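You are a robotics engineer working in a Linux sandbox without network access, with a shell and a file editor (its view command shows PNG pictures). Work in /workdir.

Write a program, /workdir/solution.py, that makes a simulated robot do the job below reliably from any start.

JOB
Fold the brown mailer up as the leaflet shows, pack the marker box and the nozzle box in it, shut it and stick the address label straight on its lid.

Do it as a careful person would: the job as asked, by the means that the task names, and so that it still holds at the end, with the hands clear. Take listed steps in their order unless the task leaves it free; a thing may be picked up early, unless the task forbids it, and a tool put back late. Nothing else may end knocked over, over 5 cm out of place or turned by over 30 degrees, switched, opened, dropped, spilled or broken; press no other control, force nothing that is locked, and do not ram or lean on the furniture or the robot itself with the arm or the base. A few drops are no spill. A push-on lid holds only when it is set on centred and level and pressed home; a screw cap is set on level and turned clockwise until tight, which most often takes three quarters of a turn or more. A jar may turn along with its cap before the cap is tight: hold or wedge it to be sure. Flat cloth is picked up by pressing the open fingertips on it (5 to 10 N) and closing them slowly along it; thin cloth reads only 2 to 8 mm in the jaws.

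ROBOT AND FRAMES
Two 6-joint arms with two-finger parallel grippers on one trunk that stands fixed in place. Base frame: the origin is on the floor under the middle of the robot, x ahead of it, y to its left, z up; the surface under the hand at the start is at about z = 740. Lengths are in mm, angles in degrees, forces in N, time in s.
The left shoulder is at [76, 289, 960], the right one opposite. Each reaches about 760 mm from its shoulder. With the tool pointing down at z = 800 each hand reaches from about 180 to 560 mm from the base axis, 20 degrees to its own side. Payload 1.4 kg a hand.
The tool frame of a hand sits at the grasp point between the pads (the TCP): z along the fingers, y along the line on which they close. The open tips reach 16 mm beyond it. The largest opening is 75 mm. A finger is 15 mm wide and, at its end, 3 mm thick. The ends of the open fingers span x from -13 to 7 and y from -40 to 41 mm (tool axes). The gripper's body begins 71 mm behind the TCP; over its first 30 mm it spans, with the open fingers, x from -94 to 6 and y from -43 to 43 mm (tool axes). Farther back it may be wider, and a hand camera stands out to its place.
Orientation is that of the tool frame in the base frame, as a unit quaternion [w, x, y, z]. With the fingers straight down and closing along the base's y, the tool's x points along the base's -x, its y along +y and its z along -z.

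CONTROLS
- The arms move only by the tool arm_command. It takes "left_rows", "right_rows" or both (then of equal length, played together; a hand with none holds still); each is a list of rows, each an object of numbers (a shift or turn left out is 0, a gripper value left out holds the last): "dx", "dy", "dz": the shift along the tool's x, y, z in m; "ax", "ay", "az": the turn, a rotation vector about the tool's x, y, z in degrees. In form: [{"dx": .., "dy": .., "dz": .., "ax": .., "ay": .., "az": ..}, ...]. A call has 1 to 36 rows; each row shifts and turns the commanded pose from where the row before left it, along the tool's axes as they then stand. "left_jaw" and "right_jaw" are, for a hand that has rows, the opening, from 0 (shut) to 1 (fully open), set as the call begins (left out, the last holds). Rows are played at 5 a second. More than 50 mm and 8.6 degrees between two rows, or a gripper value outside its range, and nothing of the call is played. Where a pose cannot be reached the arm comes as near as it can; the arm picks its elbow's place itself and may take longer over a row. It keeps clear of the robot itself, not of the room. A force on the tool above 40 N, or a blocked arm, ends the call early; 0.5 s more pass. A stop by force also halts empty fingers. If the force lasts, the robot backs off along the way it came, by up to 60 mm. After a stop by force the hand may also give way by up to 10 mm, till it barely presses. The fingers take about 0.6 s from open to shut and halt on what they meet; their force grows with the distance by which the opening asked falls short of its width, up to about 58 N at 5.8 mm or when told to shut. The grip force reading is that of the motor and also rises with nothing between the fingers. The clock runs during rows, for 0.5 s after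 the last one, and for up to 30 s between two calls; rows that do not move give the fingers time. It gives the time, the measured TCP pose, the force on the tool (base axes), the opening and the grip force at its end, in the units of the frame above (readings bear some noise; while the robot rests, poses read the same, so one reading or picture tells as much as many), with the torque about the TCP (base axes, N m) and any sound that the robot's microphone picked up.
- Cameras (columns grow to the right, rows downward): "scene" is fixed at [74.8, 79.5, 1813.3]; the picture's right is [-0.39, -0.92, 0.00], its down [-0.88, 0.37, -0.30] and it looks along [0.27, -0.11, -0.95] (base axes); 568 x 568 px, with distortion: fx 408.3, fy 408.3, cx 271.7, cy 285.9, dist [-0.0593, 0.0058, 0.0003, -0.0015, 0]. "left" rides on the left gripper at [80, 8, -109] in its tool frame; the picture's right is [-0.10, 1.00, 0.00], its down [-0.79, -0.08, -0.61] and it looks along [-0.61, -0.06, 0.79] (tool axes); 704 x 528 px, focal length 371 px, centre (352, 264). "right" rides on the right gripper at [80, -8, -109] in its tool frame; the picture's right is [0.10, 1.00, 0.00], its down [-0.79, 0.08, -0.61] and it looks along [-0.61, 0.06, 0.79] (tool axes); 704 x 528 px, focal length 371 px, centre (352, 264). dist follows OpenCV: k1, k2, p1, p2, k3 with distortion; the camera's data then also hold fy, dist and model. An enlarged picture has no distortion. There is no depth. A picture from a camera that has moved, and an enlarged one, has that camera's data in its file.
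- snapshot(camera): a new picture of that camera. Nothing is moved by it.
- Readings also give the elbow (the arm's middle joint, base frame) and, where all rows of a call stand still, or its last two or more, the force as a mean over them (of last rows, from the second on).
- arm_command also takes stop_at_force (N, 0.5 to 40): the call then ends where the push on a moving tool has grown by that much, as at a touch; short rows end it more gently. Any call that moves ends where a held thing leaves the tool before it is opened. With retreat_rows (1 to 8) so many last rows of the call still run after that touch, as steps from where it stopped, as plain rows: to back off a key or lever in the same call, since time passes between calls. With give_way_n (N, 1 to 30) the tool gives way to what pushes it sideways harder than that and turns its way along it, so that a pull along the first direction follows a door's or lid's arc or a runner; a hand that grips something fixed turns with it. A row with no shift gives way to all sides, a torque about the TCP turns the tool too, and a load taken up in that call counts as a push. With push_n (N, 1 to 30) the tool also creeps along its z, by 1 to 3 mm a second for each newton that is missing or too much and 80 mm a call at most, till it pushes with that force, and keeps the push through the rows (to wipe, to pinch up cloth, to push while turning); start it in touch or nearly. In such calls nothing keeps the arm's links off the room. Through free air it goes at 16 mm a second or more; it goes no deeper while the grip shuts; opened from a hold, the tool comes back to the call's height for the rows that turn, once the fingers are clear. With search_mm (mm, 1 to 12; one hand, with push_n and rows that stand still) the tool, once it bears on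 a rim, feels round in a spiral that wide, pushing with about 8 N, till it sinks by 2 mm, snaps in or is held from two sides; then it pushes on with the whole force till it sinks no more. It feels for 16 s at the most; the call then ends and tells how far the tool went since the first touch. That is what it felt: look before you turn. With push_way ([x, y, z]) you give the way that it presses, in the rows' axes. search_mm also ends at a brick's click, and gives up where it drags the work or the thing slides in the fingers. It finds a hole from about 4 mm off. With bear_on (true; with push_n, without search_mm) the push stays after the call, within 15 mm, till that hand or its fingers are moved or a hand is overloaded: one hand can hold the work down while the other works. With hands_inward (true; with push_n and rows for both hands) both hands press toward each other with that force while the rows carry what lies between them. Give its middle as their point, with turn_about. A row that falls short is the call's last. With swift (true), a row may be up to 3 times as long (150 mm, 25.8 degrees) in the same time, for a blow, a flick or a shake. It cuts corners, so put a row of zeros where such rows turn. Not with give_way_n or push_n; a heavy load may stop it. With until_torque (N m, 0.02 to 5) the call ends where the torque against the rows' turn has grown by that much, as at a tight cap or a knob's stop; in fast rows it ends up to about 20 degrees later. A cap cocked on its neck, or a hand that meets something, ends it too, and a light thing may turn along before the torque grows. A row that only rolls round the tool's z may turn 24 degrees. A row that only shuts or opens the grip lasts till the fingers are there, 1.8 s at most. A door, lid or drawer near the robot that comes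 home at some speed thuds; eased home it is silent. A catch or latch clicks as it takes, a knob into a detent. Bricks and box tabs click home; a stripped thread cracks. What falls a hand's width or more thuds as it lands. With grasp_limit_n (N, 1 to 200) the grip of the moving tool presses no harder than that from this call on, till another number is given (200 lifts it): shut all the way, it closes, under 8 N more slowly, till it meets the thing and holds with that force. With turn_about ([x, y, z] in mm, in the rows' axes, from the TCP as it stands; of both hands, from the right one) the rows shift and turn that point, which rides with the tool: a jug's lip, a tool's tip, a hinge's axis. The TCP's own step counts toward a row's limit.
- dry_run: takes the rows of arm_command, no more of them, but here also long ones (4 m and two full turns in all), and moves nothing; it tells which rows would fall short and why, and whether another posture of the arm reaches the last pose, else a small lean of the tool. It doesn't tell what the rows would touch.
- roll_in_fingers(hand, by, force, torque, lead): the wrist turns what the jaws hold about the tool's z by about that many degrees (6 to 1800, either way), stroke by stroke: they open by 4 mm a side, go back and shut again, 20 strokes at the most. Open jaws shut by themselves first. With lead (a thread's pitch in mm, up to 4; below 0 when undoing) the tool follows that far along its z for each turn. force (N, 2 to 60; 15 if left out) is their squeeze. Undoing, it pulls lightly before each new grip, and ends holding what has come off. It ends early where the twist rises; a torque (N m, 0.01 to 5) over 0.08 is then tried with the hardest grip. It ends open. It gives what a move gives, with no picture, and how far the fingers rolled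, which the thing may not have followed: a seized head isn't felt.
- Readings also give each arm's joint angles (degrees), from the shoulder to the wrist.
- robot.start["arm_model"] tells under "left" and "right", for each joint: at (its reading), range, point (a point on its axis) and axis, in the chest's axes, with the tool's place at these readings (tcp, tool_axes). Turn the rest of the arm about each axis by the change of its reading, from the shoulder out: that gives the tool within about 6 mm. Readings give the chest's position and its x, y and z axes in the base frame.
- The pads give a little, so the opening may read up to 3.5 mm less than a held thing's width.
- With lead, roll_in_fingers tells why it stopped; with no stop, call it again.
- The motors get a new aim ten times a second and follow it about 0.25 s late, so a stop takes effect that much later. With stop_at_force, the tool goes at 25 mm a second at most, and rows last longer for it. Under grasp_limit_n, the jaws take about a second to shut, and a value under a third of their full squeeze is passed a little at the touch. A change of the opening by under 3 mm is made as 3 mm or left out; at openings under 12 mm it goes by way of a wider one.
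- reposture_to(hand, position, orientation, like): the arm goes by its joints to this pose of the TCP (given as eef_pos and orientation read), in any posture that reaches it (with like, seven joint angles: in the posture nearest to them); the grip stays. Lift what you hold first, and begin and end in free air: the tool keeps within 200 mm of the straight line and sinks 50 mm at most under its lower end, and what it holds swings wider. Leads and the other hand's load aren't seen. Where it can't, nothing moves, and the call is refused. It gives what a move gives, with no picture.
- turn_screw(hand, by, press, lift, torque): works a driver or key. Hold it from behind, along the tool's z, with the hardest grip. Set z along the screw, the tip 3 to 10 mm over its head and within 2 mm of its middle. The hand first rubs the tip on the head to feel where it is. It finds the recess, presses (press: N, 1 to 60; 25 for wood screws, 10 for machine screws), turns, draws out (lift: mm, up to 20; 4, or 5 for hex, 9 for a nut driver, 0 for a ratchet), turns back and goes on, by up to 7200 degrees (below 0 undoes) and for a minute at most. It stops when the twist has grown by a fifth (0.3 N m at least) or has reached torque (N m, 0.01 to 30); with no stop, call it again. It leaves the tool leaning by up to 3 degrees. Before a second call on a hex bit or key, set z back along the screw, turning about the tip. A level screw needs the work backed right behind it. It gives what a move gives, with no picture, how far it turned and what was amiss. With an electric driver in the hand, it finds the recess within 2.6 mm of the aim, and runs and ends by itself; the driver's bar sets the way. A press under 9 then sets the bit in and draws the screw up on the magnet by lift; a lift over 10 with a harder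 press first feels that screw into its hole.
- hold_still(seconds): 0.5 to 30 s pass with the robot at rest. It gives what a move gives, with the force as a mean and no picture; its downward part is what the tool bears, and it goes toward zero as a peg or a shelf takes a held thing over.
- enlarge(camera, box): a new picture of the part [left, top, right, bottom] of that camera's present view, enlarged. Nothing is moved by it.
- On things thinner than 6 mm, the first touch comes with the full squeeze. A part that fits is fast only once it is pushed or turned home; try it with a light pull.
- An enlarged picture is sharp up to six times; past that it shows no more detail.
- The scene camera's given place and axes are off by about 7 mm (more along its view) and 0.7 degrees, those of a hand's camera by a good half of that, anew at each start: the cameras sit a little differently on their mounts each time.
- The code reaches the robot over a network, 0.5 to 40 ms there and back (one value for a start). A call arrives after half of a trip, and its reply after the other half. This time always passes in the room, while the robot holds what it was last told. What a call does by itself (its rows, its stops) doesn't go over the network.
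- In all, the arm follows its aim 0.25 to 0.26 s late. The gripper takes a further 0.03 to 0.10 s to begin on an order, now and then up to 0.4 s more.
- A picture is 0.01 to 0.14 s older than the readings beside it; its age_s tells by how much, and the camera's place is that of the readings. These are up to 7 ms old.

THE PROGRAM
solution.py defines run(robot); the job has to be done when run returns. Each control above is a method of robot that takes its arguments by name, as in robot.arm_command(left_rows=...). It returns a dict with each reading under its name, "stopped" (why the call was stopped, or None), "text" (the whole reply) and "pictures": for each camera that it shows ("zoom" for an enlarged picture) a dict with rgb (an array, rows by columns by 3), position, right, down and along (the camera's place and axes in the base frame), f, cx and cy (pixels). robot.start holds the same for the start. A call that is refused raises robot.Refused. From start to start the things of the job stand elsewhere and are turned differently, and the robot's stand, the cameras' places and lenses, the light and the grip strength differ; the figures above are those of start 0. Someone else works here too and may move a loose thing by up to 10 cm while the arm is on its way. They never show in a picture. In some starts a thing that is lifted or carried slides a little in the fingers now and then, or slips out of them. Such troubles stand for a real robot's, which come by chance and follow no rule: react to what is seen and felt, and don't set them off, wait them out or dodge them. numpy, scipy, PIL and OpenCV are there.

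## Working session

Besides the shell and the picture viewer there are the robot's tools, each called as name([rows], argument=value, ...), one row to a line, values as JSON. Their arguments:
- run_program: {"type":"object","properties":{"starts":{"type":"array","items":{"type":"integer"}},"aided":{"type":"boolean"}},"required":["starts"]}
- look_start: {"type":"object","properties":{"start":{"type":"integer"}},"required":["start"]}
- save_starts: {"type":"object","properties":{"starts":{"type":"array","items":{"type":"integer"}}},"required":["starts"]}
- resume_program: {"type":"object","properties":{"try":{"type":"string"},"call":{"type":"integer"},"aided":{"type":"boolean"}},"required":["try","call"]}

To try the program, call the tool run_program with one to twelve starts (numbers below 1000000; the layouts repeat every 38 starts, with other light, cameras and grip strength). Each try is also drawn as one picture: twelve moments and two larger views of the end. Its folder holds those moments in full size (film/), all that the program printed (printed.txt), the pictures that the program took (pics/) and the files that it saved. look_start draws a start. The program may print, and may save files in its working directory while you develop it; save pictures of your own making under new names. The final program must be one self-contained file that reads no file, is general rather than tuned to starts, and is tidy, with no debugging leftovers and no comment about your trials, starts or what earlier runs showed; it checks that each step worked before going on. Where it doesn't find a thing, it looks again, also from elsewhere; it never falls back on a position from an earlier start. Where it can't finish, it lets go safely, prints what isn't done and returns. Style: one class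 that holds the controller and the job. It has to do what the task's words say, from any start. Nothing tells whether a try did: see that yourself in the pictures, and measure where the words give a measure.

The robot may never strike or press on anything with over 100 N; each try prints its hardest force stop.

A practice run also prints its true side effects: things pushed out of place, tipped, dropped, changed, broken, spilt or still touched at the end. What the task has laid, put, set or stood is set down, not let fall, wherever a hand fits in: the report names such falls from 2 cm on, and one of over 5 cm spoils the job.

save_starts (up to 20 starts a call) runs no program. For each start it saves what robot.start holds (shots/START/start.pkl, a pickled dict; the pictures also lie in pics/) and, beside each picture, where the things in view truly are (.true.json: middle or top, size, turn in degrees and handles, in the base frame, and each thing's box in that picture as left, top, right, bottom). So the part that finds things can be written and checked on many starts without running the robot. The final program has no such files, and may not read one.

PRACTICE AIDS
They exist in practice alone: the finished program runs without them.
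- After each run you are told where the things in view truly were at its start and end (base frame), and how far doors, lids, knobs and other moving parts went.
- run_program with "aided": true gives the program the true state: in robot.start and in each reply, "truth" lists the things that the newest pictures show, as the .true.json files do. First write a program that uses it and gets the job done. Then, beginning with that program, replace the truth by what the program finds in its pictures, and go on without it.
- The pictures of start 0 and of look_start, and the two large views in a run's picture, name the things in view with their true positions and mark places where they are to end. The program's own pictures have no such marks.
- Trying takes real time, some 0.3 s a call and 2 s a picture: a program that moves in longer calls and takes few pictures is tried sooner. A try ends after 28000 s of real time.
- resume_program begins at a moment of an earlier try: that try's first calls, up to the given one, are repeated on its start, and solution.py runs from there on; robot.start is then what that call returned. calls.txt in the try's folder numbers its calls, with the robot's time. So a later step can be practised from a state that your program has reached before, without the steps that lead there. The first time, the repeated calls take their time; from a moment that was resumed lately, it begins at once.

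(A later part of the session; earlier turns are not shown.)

```bash
cd /workdir; wc -l w/*.py; cat w/geo.py
```

```text
  292 w/ctl.py
  139 w/dev.py
  314 w/eye.py
  308 w/geo.py
  191 w/job.py
   34 w/label.py
  199 w/lid.py
  298 w/ops.py
   32 w/opt.py
   51 w/stub.py
 1858 total
import copy
import re
from collections import Counter
from itertools import islice
from types import SimpleNamespace

import cv2
import numpy as np
from scipy.ndimage import map_coordinates
from scipy.spatial.transform import Rotation

X, Y, Z = np.eye(3)
O = np.zeros(3)
FREE = np.zeros(6)                               # no force and no moment
HANDS = ('left', 'right')
SIDE = {'left': -1, 'right': 1}
OTHER = {'left': 'right', 'right': 'left'}
TABLE = 740.
MID = 1.4                                        # half the card's thickness
STIFF = np.array([80, 80, 80, 10, 10, 10.])      # joint stiffness, N m / rad
DEAD = np.array([.39, .75, .55, .38, .38, .36])  # how far the joints lag by friction and play, degrees
PLAY = np.array([.15, 0, 0, 0, 0, 0])            # the part of that lag which the readings do not show
LEAD = 11.5, 115                                 # an arm counts as blocked if a joint, or its tool, is led by much more
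HOME = np.array([0, 30, 90, 40, 90, 0.])


# ---- geometry (mm, degrees)

def unit(v):
    v = np.asarray(v, float)
    return v / np.linalg.norm(v, axis=-1, keepdims=True)


def rot(v):
    """Rotation matrix of a rotation vector."""
    return cv2.Rodrigues(np.radians(np.asarray(v, float)))[0]


def rotvec(R):
    return np.degrees(Rotation.from_matrix(R).as_rotvec())


def pose(p, R=np.eye(3)):
    M = np.eye(4)
    M[:3, :3], M[:3, 3] = R, p
    return M


def nudge(d):
    """The pose of a shift d[:3] and a turn d[3:6]."""
    return pose(d[:3], rot(d[3:6]))


def flat(x, y, yaw, z=TABLE):
    return pose([x, y, z], rot(Z * yaw))


def yaw_of(M):
    return np.degrees(np.arctan2(M[1, 0], M[0, 0]))


def inv(M):
    return pose(-M[:3, 3] @ M[:3, :3], M[:3, :3].T)


def put(M, P):
    """Points P of the frame M, in that frame's parent."""
    return np.asarray(P, float) @ M[:3, :3].T + M[:3, 3]


def between(A, B, t):
    return pose(A[:3, 3] + (B[:3, 3] - A[:3, 3]) * t, A[:3, :3] @ rot(t * rotvec(A[:3, :3].T @ B[:3, :3])))


def gap(A, B):
    return np.linalg.norm(A[:3, 3] - B[:3, 3]), np.linalg.norm(rotvec(A[:3, :3].T @ B[:3, :3]))


def frame(z, x):
    z = unit(z)
    x = unit(x - z * (x @ z))
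    return np.c_[x, np.cross(z, x), z]


def tilt(camera, *leans):
    """Fingers down with the camera toward `camera`, then swung (toward, degrees) by each lean in turn."""
    R = frame(-Z, camera)
    for toward, degrees in leans:
        R = rot(unit(np.cross(-Z, toward)) * degrees) @ R
    return R


def heading(degrees):
    return rot(Z * degrees) @ X


def swung(u, angle, along, inward=0.):
    """A vector in a flap that points along u when flat and is raised by `angle`."""
    c, s = np.cos(np.radians(angle)), np.sin(np.radians(angle))
    return along * (u * c + Z * s) + inward * (Z * c - u * s)


def box_gap(centres, radii, box):
    """Least distance from spheres (last axis) to a box given as (pose, half sizes)."""
    M, half = box
    d = np.abs((centres - M[:3, 3]) @ M[:3, :3]) - half
    return (np.linalg.norm(np.maximum(d, 0), axis=-1) + np.minimum(d.max(-1), 0) - radii).min(-1)


# ---- an arm; its tool frame is taken at the fingertips

TIP = pose([0, 0, 16.])
FINGER_ENDS = np.array([[5.7, -39.5, -1.3], [5.7, 39.5, -1.3]])
FINGERS = slice(13, 29)                          # among the spheres of bulk()
PLATFORM = pose([0, 0, 820]), np.array([160, 440, 74])


def arm_of(model, chest):
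    used = [0, 1, 3, 4, 5, 6]
    points = put(chest, np.array(model['point'])[used])
    axes = unit(model['axis'][:2] + model['axis'][3:]) @ chest[:3, :3].T
    U, _, V = np.linalg.svd(np.array(model['tool_axes']).T)
    twists = np.zeros((6, 4, 4))
    for W, p, a in zip(twists, points, axes):
        W[:3, :3], W[:3, 3] = np.cross(np.eye(3), a), np.cross(p, a)
    return SimpleNamespace(zero=np.array(model['at'])[used], range=np.array(model['range'])[used], points=points,
                           axes=axes, twists=twists, tool=chest @ pose(model['tcp'], U @ V) @ TIP)


def chain(arm, q):
    """Tool pose, and a point and the direction of each joint's axis; q may hold many postures."""
    a = np.radians(q - arm.zero)[..., None, None]
    M = np.eye(4) + np.sin(a) * arm.twists + (1 - np.cos(a)) * (arm.twists @ arm.twists)
    for i in range(1, 6):
        M[..., i, :, :] = M[..., i - 1, :, :] @ M[..., i, :, :]
    R = M[..., :3, :3]
    return M[..., 5, :, :] @ arm.tool, (R @ arm.points[..., None])[..., 0] + M[..., :3, 3], (R @ arm.axes[..., None])[..., 0]


def fk(arm, q):
    return chain(arm, q)[0]


def ik(arm, G, q, margin=4):
    """The posture nearest to q for the tool pose G, and how far it falls short."""
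    weight = np.array([1, 1, 1, 3, 3, 3.])
    for _ in range(50):
        M, P, A = chain(arm, q)
        e = np.r_[G[:3, 3] - M[:3, 3], rotvec(G[:3, :3] @ M[:3, :3].T)] * weight
        if np.abs(e).max() < .03:
            break
        J = np.r_[np.radians(np.cross(A, M[:3, 3] - P)).T, A.T] * weight[:, None]
        step = np.linalg.solve(J.T @ J + .1 * np.eye(6), J.T @ e)
        last, q = q, np.clip(q + step * min(1, 20 / np.abs(step).max()), arm.range[:, 0] + margin, arm.range[:, 1] - margin)
        if np.abs(q - last).max() < 1e-3:
            break
    return q, np.linalg.norm(e)


def yielding(arm, q, load):
    """How far the soft joints give way under a force and moment (N, N mm) at the fingertips, and that as a share of LEAD."""
    M, P, A = chain(arm, q)
    levers = np.cross(A, M[:3, 3] - P)
    give = (levers @ load[:3] + A @ load[3:]) / 1000 / STIFF
    return np.degrees(give), max(np.degrees(np.abs(give).max()) / LEAD[0], np.linalg.norm(give @ levers) / LEAD[1])


def bulk(arm, q, jaw):
    """Centres and radii of spheres that fill the hand, the wrist, the forearm and the upper arm."""
    M, P, A = chain(arm, q)
    wide = max(33, jaw / 2 + 17)
    hand = [(x, y, -92, 16) for x in (-78, -44, -10) for y in (-wide, 0, wide)]
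    hand += [(-44, 0, -130, 33), (-44, 0, -170, 35), (85, 0, -133, 22), (45, 0, -115, 12)]
    finger = ((0, 1, -6, 6), (-6, 2, -20, 9), (-2, 4, -38, 8), (-23, 4, -38, 8),
              (-5, 9, -58, 11), (-26, 9, -58, 11), (-45, 9, -58, 11), (-70, 12, -70, 13))
    hand = np.array(hand + [(x, g * (jaw / 2 + y), z, r) for g in (-1, 1) for x, y, z, r in finger], float)
    shoulder, elbow, wrist = P[..., 1:2, :], P[..., 2:3, :], P[..., 3:4, :]
    motor = A[..., 4:5, :] * np.sign(arm.axes[4] @ (arm.points[4] - arm.points[5]))
    steps = np.linspace(0, 1, 5)[:, None]
    centres = [hand[:, :3] @ np.swapaxes(M[..., :3, :3], -1, -2) + M[..., None, :3, 3], P[..., 4:5, :] + motor * np.array([[12], [40]]),
               wrist + (elbow - wrist) * steps, elbow + (shoulder - elbow) * steps[1:4]]
    return np.concatenate(centres, -2), np.r_[hand[:, 3], 36, 36, 45, 40, 40, 45, 50, 45, 40, 40]


# ---- the things

def slab(outline, low, high, step=5):
    """A flat body: its corners, its bounding box, and points along its lower and upper rim with their directions."""
    corners = np.array([[(x, y, z) for x, y in outline] for z in (low, high)], float)
    sides = np.roll(corners[0], -1, 0) - corners[0]
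    counts = (np.linalg.norm(sides, axis=1) / step).astype(int)
    rim = np.array([a + side * (i + .5) / n for a, side, n in zip(corners[0], sides, counts) for i in range(n)])
    least, most = corners.min((0, 1)), corners.max((0, 1))
    return SimpleNamespace(corners=corners.reshape(-1, 3), centre=pose((least + most) / 2), half=(most - least) / 2,
                           rim=np.array([rim, rim + (high - low) * Z]), along=np.repeat(unit(sides), counts, 0))


def block(x, y, z, step=4):
    return slab([(x / 2, -y / 2), (x / 2, y / 2), (-x / 2, y / 2), (-x / 2, -y / 2)], -z / 2, z / 2, step)


def blank():
    """The mailer's panels. X runs to the right and Y toward the lid, from the middle of the bottom's underside."""
    def panel(parent, hinge, out, outline):
        return SimpleNamespace(parent=parent, out=out, hinge=out * hinge + MID * Z, **vars(slab(outline, 0, 2 * MID)))

    def whole(half):
        return half + [(-x, y) for x, y in half[::-1]]

    panels = {'bottom': panel(None, 0, X, whole([(93.2, -56.4), (93.2, 56.4)])),
              'front wall': panel('bottom', 56.4, -Y, whole([(3, -111), (9, -115), (12, -121.2), (89.9, -121.2), (89.9, -56.4)])),
              'back wall': panel('bottom', 56.4, Y, whole([(89.9, 56.4), (89.9, 121.5)])),
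              'lid': panel('back wall', 121.5, Y, whole([(82.3, 121.5), (82.3, 231)])),
              'tuck flap': panel('lid', 231, Y, whole([(77.5, 231), (77.5, 272), (75.5, 280), (72, 285), (65, 290), (57, 291)]))}
    ear = [(89.9, 59.5), (138, 59.5), (142, 64), (142, 103), (117, 117.5), (89.9, 119)]
    inner = [(228, 17), (230.7, 21), (230.7, 38), (228, 42), (228, 51), (165.1, 53.7)]
    sides = {'front ear': ('front wall', 89.9, [(x, -y) for x, y in ear]),
             'back ear': ('back wall', 89.9, ear),
             'outer wall': ('bottom', 93.2, [(93.2, -57.3), (158.3, -57.3), (158.3, 57.3), (93.2, 57.3)]),
             'wall top': ('outer wall', 158.3, [(158.3, -54), (165.1, -53.7), (165.1, 53.7), (158.3, 54)]),
             'inner wall': ('wall top', 165.1, inner + [(x, -y) for x, y in inner[::-1]]),
             'wing': ('lid', 82.3, [(82.3, 125), (96, 128), (108, 135), (120, 146), (129, 157), (138, 171), (138, 205), (82.3, 225.5)])}
    for side, g in SIDE.items():
        for name, (parent, hinge, outline) in sides.items():
            parent = f'{side} {parent}' if parent in sides else parent
            panels[f'{side} {name}'] = panel(parent, hinge, g * X, [(g * x, y) for x, y in outline])
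    return panels


PANELS = blank()
SPOT = np.array([22, 0, 66.5])                   # where the label goes, in the mailer's frame
BOXES = ('marker box', 'nozzle box')
# Each other thing: the height of its frame, and its bodies in that frame.
SHAPES = {'marker box': (TABLE + 18, [(np.eye(4), block(135, 48, 20))]),
          'nozzle box': (TABLE + 18, [(np.eye(4), block(75, 46, 20))]),
          'board': (TABLE + 4, [(np.eye(4), block(220, 170, 8))]),
          'label': (TABLE + 75, [(np.eye(4), block(50, 85, .2, 2))]),
          'feeder': (TABLE + 75, [(pose([0, 41, -38]), block(120, 118, 74))]),
          'leaflet': (TABLE, [(pose([0, 80, 133], rot(X * 59)), block(420, 310, 4, 12)), (pose([0, 95, 2]), block(420, 190, 4, 12))])}


def folded(M, angles):
    """The frame of each panel, for a mailer at M with these hinge angles."""
    frames = {None: M}
    for name, panel in PANELS.items():
        R = rot(np.array([panel.out[1], -panel.out[0], 0]) * angles.get(name, 0))
        frames[name] = frames[panel.parent] @ pose(panel.hinge - R @ panel.hinge, R)
    del frames[None]
    return frames


def bodies(name, M, angles=None):
    """The (frame, slab) pairs that make up a thing at M."""
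    if name == 'mailer':
        return [(F, PANELS[n]) for n, F in folded(M, angles).items()]
    return [(M @ F, body) for F, body in SHAPES[name][1]]


def corners_of(parts):
    return np.concatenate([put(F, body.corners) for F, body in parts])


def rims_of(parts):
    return np.concatenate([put(F, body.rim) for F, body in parts], 1)


# ---- pictures

def project(view, P):
    """Pixels of points, and pixels per mm at each."""
    Q = (P - view.C[:3, 3]) @ view.C[:3, :3]
    scale = view.f / np.maximum(Q[..., 2], 10)
    return Q[..., :2] * scale[..., None] + view.centre, scale


def sample(image, u, outside=0):
    return map_coordinates(image, [u[..., 1], u[..., 0]], order=1, cval=outside)


def silhouette(shape, parts, pixels):
    mask = np.zeros(shape, 'u1')
    for F, body in parts:
        hull = cv2.convexHull((np.clip(pixels(put(F, body.corners)), -2e4, 2e4) * 8).round().astype('i4'))
        cv2.fillConvexPoly(mask, hull, 1, shift=3)
    return mask


def likeness(rgb, name, scale=0):
    """How much each pixel looks like the thing: about 1 on it, 0 round it. A box's black end counts if the pixels per mm are given."""
    r, g, b = cv2.GaussianBlur(rgb.astype('f4'), (0, 0), .8).transpose(2, 0, 1)
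    light, pale = r + g + b + 40, np.minimum(np.minimum(r, g), b) - 90
    red, yellow = (r - g) / light, (g - b) / light
    if name in ('mailer', 'board'):
        return np.clip(np.minimum(red + yellow, 4 * yellow + .06) / .16, -.6, 1.25)
    if name == 'label':
        return np.clip(pale / 110, -.3, 1.3)
    if name == 'leaflet':
        return np.clip(pale / 50, 0, 1) * np.clip(np.minimum(2.2 - red / .022, 1.2 + red / .012), 0, 1)
    orange = np.min([(red + yellow - .21) / .07, (red - .07) / .04, (yellow - .06) / .06, (r - b - 70) / 30], 0)
    colour = orange if name == 'marker box' else (-red - .07) / .07
    if not scale:
        return np.clip(colour, 0, 1)

    def closed(image, size):
        return cv2.morphologyEx(image, cv2.MORPH_CLOSE, np.ones((int(size * min(scale, 4)) | 1,) * 2, 'u1'))

    black = np.minimum((.85 - light / closed(light, 32)) / .22, (.13 - red - yellow) / .05)
    return closed(np.clip(np.maximum(colour, black), 0, 1), 11)
```

```bash
cd /workdir; cat w/ctl.py
```

```text
from geo import *


class Ctl:
    def __init__(self, robot):
        self.robot, self.reading, self.heard = robot, robot.start, ''
        self.dry = None                                          # in a rehearsal: what may be touched, and the least room so far
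        chest = pose(self.reading['chest position'], np.array(self.reading['chest axes']).T)
        self.arm = {h: arm_of(self.reading['arm_model'][h], chest) for h in HANDS}
        self.offset = {h: np.zeros(6) for h in HANDS}            # what the joint readings lack
        self.stand = np.eye(4)                                   # how the trunk truly stands
        self.mount = {c: np.zeros(6) for c in (*HANDS, 'scene')}  # error in the pose of each camera
        self.jaw = {h: 75. for h in HANDS}
        self.aim, self.sent, self.goal, self.way, self.load = {}, {}, {}, {}, {}
        self.adrift = {h: False for h in HANDS}
        for h in HANDS:
            self.anchor(h)
        self.lens = {c: self.view(c, self.reading['pictures'][c]) for c in self.mount}
        self.where, self.angles = {}, {n: 0. for n in PANELS}
        self.locked, self.packed = (), ()
        self.shifted = self.labelled = self.dabbed = self.straight = False
        self.peeled = None                                       # the grip in which the right hand holds the label
        self.table = 160, 1100                                   # its front and back edge
        self.random = np.random.default_rng(0)

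    # ---- readings

    @property
    def M(self):
        return self.where['mailer']

    def call(self, name, **arguments):
        try:
            reply = getattr(self.robot, name)(**arguments)
        except self.robot.Refused as refusal:
            raise RuntimeError(f'the robot refused: {refusal}') from None
        if 'left_eef_pos' in reply:
            self.reading = reply
            self.heard += ' '.join(re.findall(r'heard: (.*)', reply['text']))
        return reply

    def expect(self, fact, trouble):
        if not (fact or self.dry):
            raise RuntimeError(trouble)

    def read(self, h):
        w, *v = self.reading[h + '_orientation']
        return pose(self.reading[h + '_eef_pos'], Rotation.from_quat([*v, w]).as_matrix()) @ TIP

    def joints(self, h):
        if self.dry:
            return self.goal[h]
        return ik(self.arm[h], self.read(h), np.delete(self.reading[h + '_joint angles'], 2), -5)[0] - PLAY * self.way[h]

    def tool(self, h, q=None):
        """Where the fingertips truly are at these joint readings (the present ones if left out)."""
        return self.stand @ fk(self.arm[h], (self.joints(h) if q is None else q) + self.offset[h])

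    def meant(self, h):
        """The pose that the hand was last sent to, in the mailer's frame."""
        return inv(self.M) @ self.tool(h, self.goal[h])

    def at(self, h):
        return inv(self.M) @ self.tool(h)

    def lag(self, h):
        return (self.meant(h) - self.at(h))[:3, 3]

    def anchor(self, h):
        self.aim[h], self.way[h], self.load[h] = self.read(h), np.zeros(6), FREE
        self.goal[h] = self.sent[h] = self.joints(h)

    # ---- planning

    def solve(self, h, G, q=None):
        """Joint readings that put the fingertips at G, or None."""
        for seed in (self.goal[h], HOME) if q is None else (q,):
            q, short = ik(self.arm[h], inv(self.stand) @ G, seed + self.offset[h])
            if short < 3:
                return q - self.offset[h]
        return None

    def spheres(self, h, q, jaw):
        centres, radii = bulk(self.arm[h], q + self.offset[h], jaw)
        return put(self.stand, centres), radii

    def parts(self, *names):
        return [part for name in names if name in self.where for part in bodies(name, self.where[name], self.angles)]

    def apart(self, h, centres, radii, postures):
        """Free room between spheres of an arm and the rest of the robot, its other arm being as `postures` say."""
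        g = OTHER[h]
        others, sizes = self.spheres(g, postures[g], self.jaw[g])
        room = (np.linalg.norm(centres[..., None, :] - others, axis=-1) - sizes - radii[:, None]).min((-1, -2))
        return np.minimum(room + 10 * (postures is self.sent), box_gap(centres, radii, PLATFORM))

    def clearance(self, h, q, jaw, touching=()):
        """Free room round the arm in each posture; `touching` names what it may come close to, or its 'fingers'."""
        centres, radii = self.spheres(h, q, jaw)
        if 'fingers' in touching:
            centres, radii = np.delete(centres, FINGERS, -2), np.delete(radii, FINGERS)
        room = self.apart(h, centres, radii, self.goal)
        if 'table' not in touching:
            room = np.minimum(room, (centres[..., 2] - radii).min(-1) - TABLE)
        for box in self.obstacles(touching):
            room = np.minimum(room, box_gap(centres, radii, box))
        return room

    def obstacles(self, but):
        return [(F @ body.centre, body.half) for F, body in self.parts(*(name for name in self.where if name not in but))]

    def rehearse(self, M, touching, action, *arguments):
        """The least room that the arms would have for an action with the mailer at M; nothing moves."""
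        ghost = copy.copy(self)
        for name in ('where', 'angles', 'goal', 'sent', 'way', 'load', 'jaw'):
            setattr(ghost, name, dict(getattr(self, name)))
        ghost.where['mailer'], ghost.dry = M, SimpleNamespace(touching=('mailer', 'table', *touching), room=99)
        try:
            getattr(ghost, action)(*arguments)
        except RuntimeError:
            return -99
        return ghost.dry.room

    def route(self, h, end, jaw, touching=()):
        """Postures from the present one to `end` that keep clear of everything known."""
        start = self.goal[h]
        need = min(20, *(self.clearance(h, np.array([start, end]), jaw, touching) - 2))
        t = np.linspace(0, 1, 31)
        bumps = np.sin(np.pi * t[:, None] * [1, 2, 3])
        line = start + t[:, None] * (end - start)
        wanted = np.minimum(20, need + 150 * np.minimum(t, 1 - t))
        if (self.clearance(h, line, jaw, touching) > wanted - 1).all():
            return line
        low, high = self.arm[h].range.T + np.array([[3], [-3]]) - self.offset[h]
        best = np.zeros((3, 6))
        for attempt in range(40):
            tries = best + self.random.normal(size=(24, 3, 6)) * np.array([[12], [7], [4]]) * self.random.random((24, 1, 1))
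            tries[0] = best
            paths = np.clip(line + bumps @ tries, np.minimum(low, line), np.maximum(high, line))
            lack = np.maximum(wanted - self.clearance(h, paths, jaw, touching), 0)
            pick = np.argmin(lack.sum(1) + lack.max(1) + .02 * np.abs(tries).sum((1, 2)))
            best = tries[pick]
            if lack[pick].max() < (1 if attempt < 25 else 8):
                return paths[pick]
        raise RuntimeError(f'no clear way for the {h} hand')

    # ---- moving

    def place(self, p, R, force=O, moment=O):
        """A waypoint given in the mailer's frame: fingertip pose, and the force and moment to exert there."""
        return self.M @ pose(p, R), np.r_[self.M[:3, :3] @ force, self.M[:3, :3] @ moment]

    def rows(self, h, poses):
        """Rows that take the hand's aim through the poses, and for each row the pose that it heads for."""
        rows, heads = [], []
        for k, B in enumerate(poses):
            A = self.aim[h]
            far, turn = gap(A @ inv(TIP), B @ inv(TIP))
            n = int(max(far / 44, turn / 8)) + 1
            if len(rows) + n > 36:
                break
            for i in range(1, n + 1):
                G = between(A, B, i / n)
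                D = TIP @ inv(self.aim[h]) @ G @ inv(TIP)
                rows.append(dict(zip(('dx', 'dy', 'dz', 'ax', 'ay', 'az'), map(float, [*D[:3, 3] / 1000, *rotvec(D[:3, :3])]))))
                heads.append(k)
                self.aim[h] = G
        return rows, heads

    def play(self, h, postures, **options):
        """Sends the hand through the postures. A flap that parts from the fingers only interrupts it."""
        if self.dry:
            self.sent[h] = postures[-1]
            return
        poses, g = list(fk(self.arm[h], np.array(postures))), OTHER[h]
        for _ in range(12):
            rows, heads = self.rows(h, poses)
            reply = self.call('arm_command', **{h + '_rows': rows, h + '_jaw': self.jaw[h] / 75}, **options)
            stopped = reply['stopped'] or ''
            if 'left the tool' in stopped:
                held = self.aim[g]
                for hand in HANDS:
                    self.aim[hand], self.adrift[hand] = self.read(hand), True
                self.call('arm_command', **{g + '_rows': self.rows(g, [held])[0]})
                row = re.search(r'row (\d+)', stopped)
                poses = poses[heads[min(int(row[1]), len(heads)) - 1] if row else 0:]
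            elif stopped or 'out of reach' in reply['text']:
                break
            else:
                poses = poses[heads[-1] + 1:]
                if not poses:
                    self.sent[h] = postures[-1]
                    return
        for hand in HANDS if stopped else (h,):
            self.anchor(hand)
            self.adrift[hand] = True
        raise RuntimeError(f"the {h} arm was stopped: {stopped or 'out of reach'}")

    def follow(self, h, path, firm=False, **options):
        """Plays (posture, load) pairs, leading each joint by what the load and its friction hold back.
        If `firm`, the lead against friction keeps its direction, so that a hand that presses on something goes on pressing."""
        arm, postures = self.arm[h], []
        gives, strain = map(np.array, zip(*(yielding(arm, q, load) for q, load in [(self.goal[h], self.load[h]), *path])))
        last, *leads = np.array([self.goal[h], *(q for q, _ in path)]) + gives / np.maximum(strain, 1)[:, None]
        for lead in leads:
            self.way[h] = np.clip(self.way[h] + (lead - last) / .1 * (not firm), -1, 1)
            postures.append(lead + DEAD * self.way[h])
            last = lead
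        self.goal[h], self.load[h] = path[-1]
        if self.dry:
            self.dry.room = min(self.dry.room, self.clearance(h, np.array([q for q, _ in path]), self.jaw[h], self.dry.touching).min(),
                                self.apart(h, *self.spheres(h, np.array(postures), self.jaw[h]), self.sent).min(), 100 * (1.2 - strain.max()))
        self.play(h, postures, **options)

    def move(self, h, waypoints, step=20, turn=6, **options):
        """Straight lines through the waypoints, at most `step` mm and `turn` degrees a row."""
        q, load, path = self.goal[h], self.load[h], []
        A = self.tool(h, q)
        for B, wanted in waypoints:
            far, angle = gap(A, B)
            change = np.linalg.norm((wanted - load) * [1, 1, 1, .01, .01, .01])
            n = int(max(far / step, angle / turn, change / step * 5) - .01) + 1
            for i in range(1, n + 1):
                q = self.solve(h, between(A, B, i / n), q)
                if q is None:
                    raise RuntimeError(f'the {h} hand cannot reach {B[:3, 3].round()}')
                path.append((q, load + (wanted - load) * i / n))
            A, load = B, wanted
        self.follow(h, path, **options)

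    def travel(self, h, waypoint, jaw=None, touching=()):
        """Goes to a pose through free air, round whatever is in the way."""
        end = self.solve(h, waypoint[0])
        if end is None:
            raise RuntimeError(f'the {h} hand cannot reach {waypoint[0][:3, 3].round()}')
        jaw = self.jaw[h] if jaw is None else jaw
        path = np.array([end, end]) if self.dry else self.route(h, end, max(jaw, self.jaw[h]), touching)
        run = np.r_[0, np.cumsum(np.abs(np.diff(path, axis=0) * [1.5, 1.3, 1.3, 1, 1, .8]).max(1))] + np.linspace(0, 1e-6, len(path))
        marks = np.linspace(0, run[-1], int(run[-1] / 6) + 2)[1:]
        self.jaw[h] = jaw
        self.follow(h, [(q, FREE) for q in np.array([np.interp(marks, run, joint) for joint in path.T]).T])
        if self.adrift[h] and not self.dry:
            self.realign(h)

    def realign(self, h):
        """After a stop the robot's aim is not quite known: names it outright."""
        G = self.aim[h] @ inv(TIP)
        self.call('reposture_to', hand=h, position=G[:3, 3].tolist(), orientation=np.roll(Rotation.from_matrix(G[:3, :3]).as_quat(), 1).tolist())
        self.adrift[h] = False

    def grip(self, h, jaw, limit=200):
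        self.jaw[h] = jaw
        self.play(h, [self.sent[h]] * 4, grasp_limit_n=limit)
        return self.reading[h + '_width']

    def settle(self, h, within=1.):
        """Nudges the joints past their friction till the fingertips are where they were sent."""
        for _ in range(4):
            q = self.joints(h)
            if gap(self.tool(h, q), self.tool(h, self.goal[h]))[0] < within:
                return
            error = self.goal[h] - q
            moving = np.abs(error) > .04
            taut = (self.sent[h] - q) * np.sign(error) > .7 * DEAD
            self.way[h] = np.where(moving, np.sign(error), self.way[h])
            self.play(h, [np.where(moving, np.where(taut, self.sent[h] + error, self.goal[h] + .8 * DEAD * np.sign(error)), self.sent[h])])

    def wait(self, seconds):
        if not self.dry:
            self.call('hold_still', seconds=seconds)

    def lift(self, h, by=40, way=Z):
        """Takes the load off, then draws the hand away."""
        G = self.meant(h)
        self.move(h, [self.place(G[:3, 3] + way * d, G[:3, :3]) for d in (2, by)])

    def park(self, h):
        """Takes the hand out of the way, farther where it would hide the mailer from the scene camera."""
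        g, eye = SIDE[h], self.lens['scene'].C[:3, 3]
        x, y = self.M[:2, 3] if 'mailer' in self.where else (400, 0)
        rays = unit(np.array([(x + a, y + b, TABLE + 30) for a in range(-100, 201, 50) for b in range(-150, 151, 50)]) - eye)
        options = []
        for cost, p, camera in ((0, [290, -g * 400, 930], [-1, -g * .7, 0]), (.1, [120, -g * 520, 960], [-1, g * .3, 0])):
            G = pose(p, tilt(unit(camera)))
            centres, radii = self.spheres(h, self.solve(h, G, HOME), 75)
            hidden = (np.linalg.norm(np.cross((centres - eye)[:, None], rays), axis=-1) < 1.2 * radii[:, None]).any(0)
            options.append((cost + hidden.mean(), G))
        G = min(options, key=lambda option: option[0])[1]
        if gap(G, self.tool(h, self.goal[h]))[0] > 30:
            self.travel(h, (G, FREE))
        if self.jaw[h] < 75 and not (self.peeled and h == 'right'):
            self.grip(h, 75)
```

```bash
cd /workdir; cat w/ops.py
```

```text
from eye import *


class Ops(Eye):
    # ---- handling the mailer

    def finger(self, p, R, toward, jaw, force=O):
        """A waypoint that puts the pad of the finger on the side `toward` at p."""
        back = -np.sign(R[:, 1] @ toward) * R[:, 1] * jaw / 2
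        return self.place(p + back, R, force, np.cross(-back, force))

    def verify(self):
        """Looks again with the hands close to the mailer, and gives up the move if the mailer has gone."""
        self.expect(self.look() < 20, 'the mailer has moved')

    def hold(self, h, p, jaw=75, lean=35, force=15, turn=0, against=O):
        """Presses the mailer down at p with both fingertips."""
        p, best = np.array([*p, 0.])[:3], (-99, np.eye(3))
        for more, round_by in ((0, 0), (9, 0), (15, -20), (0, -30), (-14, 0), (0, 30), (-14, -40), (15, -55)):
            out = heading((turn + round_by) * SIDE[h]) * SIDE[h]
            R = tilt(out, (-out, min(lean + more, 40)))
            low, high = (self.solve(h, self.M @ pose(P, R)) for P in (p, p + 35 * Z - 10 * out))
            room = -99 if low is None or high is None else min(
                self.clearance(h, low, jaw, ['fingers']), 60 * (1.1 - yielding(self.arm[h], low, np.r_[-force * Z, O])[1]))
            best = (room, R) if room > best[0] + 4 else best
            if best[0] > 6:
                break
        R = best[1]
        self.travel(h, self.place(p + 35 * Z, R), jaw)
        self.verify()
        self.move(h, [self.place(p + 12 * Z, R)])
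        self.settle(h, 2)
        self.move(h, [self.place(p + 5 * Z, R), self.place(p + 4 * Z, R, against - force * Z)], 12)

    def bear(self, h, G, force=O, high=0):
        """Sends a hand that holds the mailer to G, raised by `high` or bearing on the mailer with a force."""
        self.move(h, [self.place(G[:3, 3] + high * Z, G[:3, :3], force)], 8)

    def take(self, h, name, camera, lean):
        """Pinches an upright flap from above; gives the place and the orientation of the grip."""
        panel, F = PANELS[name], folded(np.eye(4), self.angles)[name]
        p = put(F, panel.hinge + (26 * panel.out + 86 * Y if 'ear' in name else 42 * panel.out + 45 * camera))
        across = np.eye(3) - np.outer(F[:3, 2], F[:3, 2])
        R = frame(across @ tilt(camera, (-camera, lean))[:, 2], across @ camera)
        self.travel(h, self.place(p - 55 * R[:, 2], R), 28)
        self.verify()
        self.move(h, [self.place(p, R)], 10)
        self.settle(h, 1.5)
        self.pinch(h, name, 30)
        return p, R

    def release(self, h):
        self.grip(h, 24)
        self.lift(h, 55, -self.meant(h)[:3, 2])

    def carry(self, M, h, *handle):
        """Moves the mailer to M by a flap."""
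        p, R = self.take(h, *handle)
        self.move(h, [self.place(p + Z, R)])
        self.where['mailer'] = M
        self.move(h, [self.place(p + Z, R)], 12, 3)
        self.settle(h, 2)
        self.release(h)

    def drag(self, M, h, turn):
        """Shifts the mailer to M under two fingertips, in short pulls that let no force build up."""
        shut = self.angles['lid'] > 80
        self.hold(h, (0, 0, 63 * shut), 60, 12, 7, turn)
        G, pressed, friction = self.meant(h), self.at(h), 3.
        for _ in range(30):
            way = put(inv(self.M), M[:3, 3])
            if np.linalg.norm(way) < 4:
                break
            self.where['mailer'] = self.M @ pose(way * min(1, 14 / np.linalg.norm(way)))
            self.bear(h, G, friction * unit(way) - 7 * Z)
            behind = (pressed - self.at(h))[:3, 3] * [1, 1, 0] * (not self.dry)
            self.where['mailer'], friction = self.M @ pose(-behind), np.clip(friction + .1 * behind @ unit(way), 1, 8)
        self.bear(h, G, -7 * Z)
        self.lift(h)

    def peel(self, h, holder, push=7.5, jaw=32):
        """Raises a flat back ear by the friction of one pad on its edge, far enough for it to stay off the table."""
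        g, u, name, top = OTHER[h], SIDE[h] * X, f'{h} back ear', 44
        hinge = 89.9 * u + 82 * Y + .5 * Z

        def way(a, inward=0, up=0, out=0, high=0, leaning=None):
            R = tilt(-Y, (Y, 10), (-u, 8 + max(0, (leaning or a) - 14) * .55))
            G = self.finger(hinge + swung(u, a, 52.1 + out) + high * Z, R, u, jaw)[0]
            return G, self.place(O, R, swung(u, a, -inward, up))[1]

        self.travel(h, way(0, out=8, high=30), jaw)
        self.hold(g, *holder, against=u * push / 4)
        self.verify()
        self.move(h, [way(0, out=5, high=7)], 6)
        self.settle(h)
        self.move(h, [way(0, 0, -2, 3), way(0, 0, -4, 3)], 4)
        self.move(h, [way(0, 5, -4), way(0, push, -4)], 4, firm=True)
        for angles in ((0, 1, 2, 4, 7, 10, 13), (15, 17, 19), (22, 25, 28), (33, 38, top)):
            self.move(h, [way(a, push * (1 - max(0, a - 24) / 60), push / 4 * min(1, (a + 1) / 14)) for a in angles], 4)
            self.expect(self.lag(h) @ swung(u, angles[-1], 1) < 18, f'the {h} hand slipped off the {name}')
        self.wait(4)
        self.move(h, [way(top * .7, 4, 1, leaning=top)] + [way(top * .45, out=out, high=high, leaning=top) for out, high in ((0, 0), (15, 0), (15, 35))], 8)
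        self.angles[name] = 22.

    def prise(self, h, lean):
        """Slips a finger under the flat front wall while the other hand lifts the blank by an ear, then bends the wall up."""
        g, u, top, force = OTHER[h], SIDE[h] * X, 66, 4.

        def way(a, up=0, off=O):
            R = tilt(u, (-u, 15), (Y, np.interp(a, (20, top), (44, 24))))
            p = 34 * u - 56.4 * Y + swung(-Y, a, 64.8) + 19 * R[:, 2] + off
            return self.finger(p, R, -Y, self.jaw[h], swung(-Y, a, -.3 * up, up))

        self.jaw[h] = 75
        self.travel(h, way(17, off=40 * Z - 26 * Y))
        p, R = self.take(g, f'{g} back ear', -Y, lean)
        self.move(h, [way(17, off=4 * Z - 26 * Y)], 10)
        self.move(g, [self.place(p + 50 * Z, rot(X * -3) @ R)], 8)
        self.move(h, [way(17)], 6)
        self.settle(h, 1.5)
        for high in (24, 16, 9, 3):
            if self.lag(g)[2] > -6:
                self.move(g, [self.place(p + high * Z, R)], 6)
        self.release(g)
        self.hold(g, -28 * u + 5 * Y, 36, 35, 16, 10)
        for a in np.linspace(24, top, 5):
            self.move(h, [way(a, force)], 5)
            force = np.clip(force + .15 * self.lag(h) @ swung(-Y, a, 0, 1), 1, 9)
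        self.wait(5)
        self.move(h, [way(48, force / 2), way(30), way(30, off=-22 * Y), way(30, off=50 * Z - 22 * Y)], 8)
        self.angles['front wall'] = 33.

    def fold(self, h, name, along, length, camera, holder, side, force):
        """Pushes a raised flap over as far as it goes, so that it springs back to about upright."""
        u, rest, top = PANELS[name].out, np.clip(self.angles[name], 12, 70), 145
        hinge = PANELS[name].hinge + along

        def way(a, inward=0, up=0, off=O):
            p = hinge + swung(u, a, length) + swung(u, max(a, 65), -13, -4)
            p[2] = max(p[2], 2.5 + 6 * np.sin(np.radians(side)))
            return self.place(p + off, tilt(camera, (-camera, side), (-u, np.interp(a, (30, 90), (20, 30)))), swung(u, a, -inward, up))

        self.travel(h, way(rest, off=14 * u + 30 * Z), 0)
        if holder:
            self.hold(OTHER[h], *holder)
        self.verify()
        self.move(h, [way(rest, off=12 * u)], 8)
        self.settle(h, 1.5)
        self.move(h, [way(rest), way(rest, 3 * (rest < 40))] +
                  [way(a, np.interp(a, (20, 60), (force, 0)), .8 * force) for a in np.arange(rest + 4, 60, 8)], 5)
        for a in np.linspace(72, top, 6):
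            self.move(h, [way(a, 0, force)], 6)
            force = np.clip(force + .15 * self.lag(h) @ swung(u, a, 0, 1), 1, 12)
        self.wait(8)
        self.angles[name] = 83. if self.lag(h) @ swung(u, top, 0, 1) < 7.5 else 68.
        self.move(h, [way(top - 75 * t, 0, force * (1 - t)) for t in (.2, .4, .6, .8, 1)] + [way(top - 75, off=8 * u + 40 * Z)], 10)

    def front_wall(self, h):
        u = SIDE[h] * X
        self.fold(h, 'front wall', 68 * u, 64.8, u, (35 * Y - 15 * u, 16, 40, 16, 20), 25, 4.5)

    def back_ear(self, h):
        name, holder = f'{h} back ear', (45 * Y, 75, 25, 15, 0)
        if self.angles[name] < 14:
            self.peel(h, holder)
            holder = None
        self.fold(h, name, 84 * Y, 52.1, -Y, holder, 12, 2.5)

    def front_ear(self, side, h):
        """Pinches an ear of the upright front wall from above and twists it in."""
        g, name = SIDE[side], f'{side} front ear'
        rest = np.clip(self.angles[name], 0, 70)
        skew = max(0, 20 - rest)

        def way(ear, wall=86, high=0, skew=0):
            up = swung(-Y, wall, 1)
            p = np.array([g * 89.9, -56.4, MID]) + up * (38 + high) + rot(up * g * ear) @ X * g * 28
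            return self.place(p, frame(-up, rot(up * g * (ear + skew)) @ X * -g))

        self.hold(OTHER[h], (-SIDE[h] * 165, 5), force=15)
        self.travel(h, way(rest, self.angles['front wall'], 50, skew), 32)
        self.verify()
        self.move(h, [way(rest, self.angles['front wall'], 0, skew)], 10)
        self.settle(h, 1.5)
        self.pinch(h, name, 25)
        self.move(h, [way(a) for a in np.linspace(rest + skew, 150, 14)], turn=5)
        self.wait(8)
        self.move(h, [way(a) for a in (135, 120, 105, 90, 85)])
        self.grip(h, 25)
        self.move(h, [way(85, high=55)])
        self.angles[name] = 85.

    def pinch(self, h, name, limit=200, least=1.):
        self.expect(self.grip(h, 0, limit) > least, f'the {h} hand missed the {name}')

    def swing(self, h, keep=False):
        """Turns the back wall up by an ear, as far as the wrist goes. Unless it is kept, it is let spring back."""
        g, name, rest = SIDE[h], f'{h} back ear', np.clip(self.angles['back wall'], 0, 88)
        slant = 42 if keep else min(rest, 42)
        top = 48 + slant

        def way(b, press=0, high=0):
            F = folded(np.eye(4), {'back wall': b, name: self.angles[name]})[name]
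            z, x = F[:3, :3] @ heading(slant * g) * -g, F[:3, :3] @ rot(Z * slant * g) @ -Y
            p = put(F, [g * (89.9 + 22), 56.4 + 26, MID]) - z * high
            return self.place(p, frame(z, x), -press * Z, X * press * (56.6 + p[1]))

        self.travel(h, way(rest, high=55), 26)
        self.verify()
        self.move(h, [way(rest)], 10)
        self.settle(h, 1.5)
        self.pinch(h, name)
        self.move(h, [way(b, min(3, .2 * (b - rest)) if rest < 5 else 2 * (b - rest) / (top - rest)) for b in np.linspace(rest, top, 10)[1:]], turn=3)
        self.angles['back wall'] = top
        if not keep:
            self.wait(8)
            self.angles['back wall'] = end = max(rest, .65 * (top - 13))
            self.move(h, [way(b, 2 * (b - end) / (top - end)) for b in np.linspace(top, end, 5)[1:]], turn=4)
            self.grip(h, 26)
            self.move(h, [way(end, high=55)])

    def back_wall(self, h):
        """Creases the back wall, stroke by stroke, till it stays well up."""
        self.hold(OTHER[h], (-30 * SIDE[h], -10), 50, 30, 15)
        for _ in range(5):
            if self.angles['back wall'] < 39:
                self.swing(h)
                self.look('back wall')

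    def side_wall(self, h):
        """Locks a side wall. The other hand holds the back wall up by its ear, or the mailer by the wall that is locked."""
        g = OTHER[h]
        if g in self.locked:
            self.travel(g, self.astride(g, 90), 34)
            self.verify()
            self.move(g, [self.astride(g, 45), self.astride(g, 22)], 10)
            self.settle(g, 2)
            self.pinch(g, f'{g} wall', least=4)
        else:
            self.swing(g, True)
        self.roll(h)
        self.latch(h)

    def astride(self, h, z, press=0):
        """A waypoint with the fingers on both sides of a rolled wall, and the palm on its top when z is low."""
        R = tilt(-Y, (Y, 46))
        return self.place(90 * SIDE[h] * X + 28 * Y + z * Z, R, -press * Z, np.cross(R @ [6, 0, -87], -press * Z))

    def roll(self, h):
        """Slips a finger under a side wall while the other hand lifts the mailer, raises the wall and rolls it over the ears."""
        g = OTHER[h]
        u, held = SIDE[h] * X, self.meant(g)
        hinge, raised = 93.2 * u + MID * Z, pose(held[:3, 3], rot(Y * -3 * SIDE[h] * (g in self.locked)) @ held[:3, :3])

        def way(p, y, side, lean, force=O):
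            return self.finger(p + y * Y, tilt(-Y, (Y, side), (-u, lean)), -u, self.jaw[h], force)

        def rising(a, force=1.5, off=O):
            lean = np.interp(a, (10, 60), (32, 20))
            p = hinge + swung(u, a, 135) + swung(u, max(a, 85 - lean), -np.interp(a, (20, 90), (21, 28)), -4)
            return way(p + off, np.interp(a, (15, 60), (24, 6)), np.interp(a, (10, 70), (8, 38)), lean, swung(u, a, 0, force))

        self.jaw[h] = 0
        self.travel(h, rising(10, 0, 24 * u + 35 * Z))
        self.bear(g, raised, high=38)
        self.move(h, [rising(10, 0, 18 * u)], 8)
        self.settle(h, 1.5)
        self.move(h, [rising(10, 0), rising(18, .5)], 6)
        self.bear(g, held)
        self.bear(g, held, -8 * Z)
        self.move(h, [rising(a) for a in np.linspace(24, 60, 6)], 8)
        for self.jaw[h] in (14, 32, 50):
            self.move(h, [rising(60)] * 2, 8)
        self.move(h, [rising(a) for a in (70, 80, 90)] +
                  [way(hinge + 65 * Z - 3 * u + swung(u, a, 42, -4), 6, 38, 20, swung(u, a, 0, 3)) for a in (105, 130, 155, 180)] +
                  [way(48 * u + 54 * Z, 10, 40, 10, -3 * Z)], 8)
        self.jaw[h] = 25
        self.move(h, [way(72 * u + 50 * Z, 12, 42, 0, -2 * Z)], 4, grasp_limit_n=200)
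        self.wait(3)
        self.move(h, [way(74 * u + 26 * Z, 26, 46, 0, -Z)], 6)

    def latch(self, h):
        """Holds the tabs of a rolled wall over their slots, between fingers that hardly squeeze, and presses them home with the palm."""
        self.heard = ''
        for width in (10.3, 9.8, 10.7, 10, 9.4, 10.4, 11.1, 9.9, 10.6, 9.2):
            self.jaw[h] = 15
            self.move(h, [self.astride(h, 19)] * 2, 12)
            self.grip(h, width)
            self.move(h, [self.astride(h, 15, 3)] + [self.astride(h, 14, 21)] * 4, 12)
            if 'click' in self.heard or self.dry:
                break
        self.grip(h, 16)
        self.wait(3)
        self.move(h, [self.astride(h, 22)], 12)
        self.expect('click' in self.heard, f'the {h} wall did not click home')
        self.locked += (h,)
        self.angles.update({f'{h} {name}': 90. for name in ('outer wall', 'wall top', 'inner wall', 'front ear', 'back ear')})
        self.angles.update({'front wall': 90., 'back wall': 90.})
```

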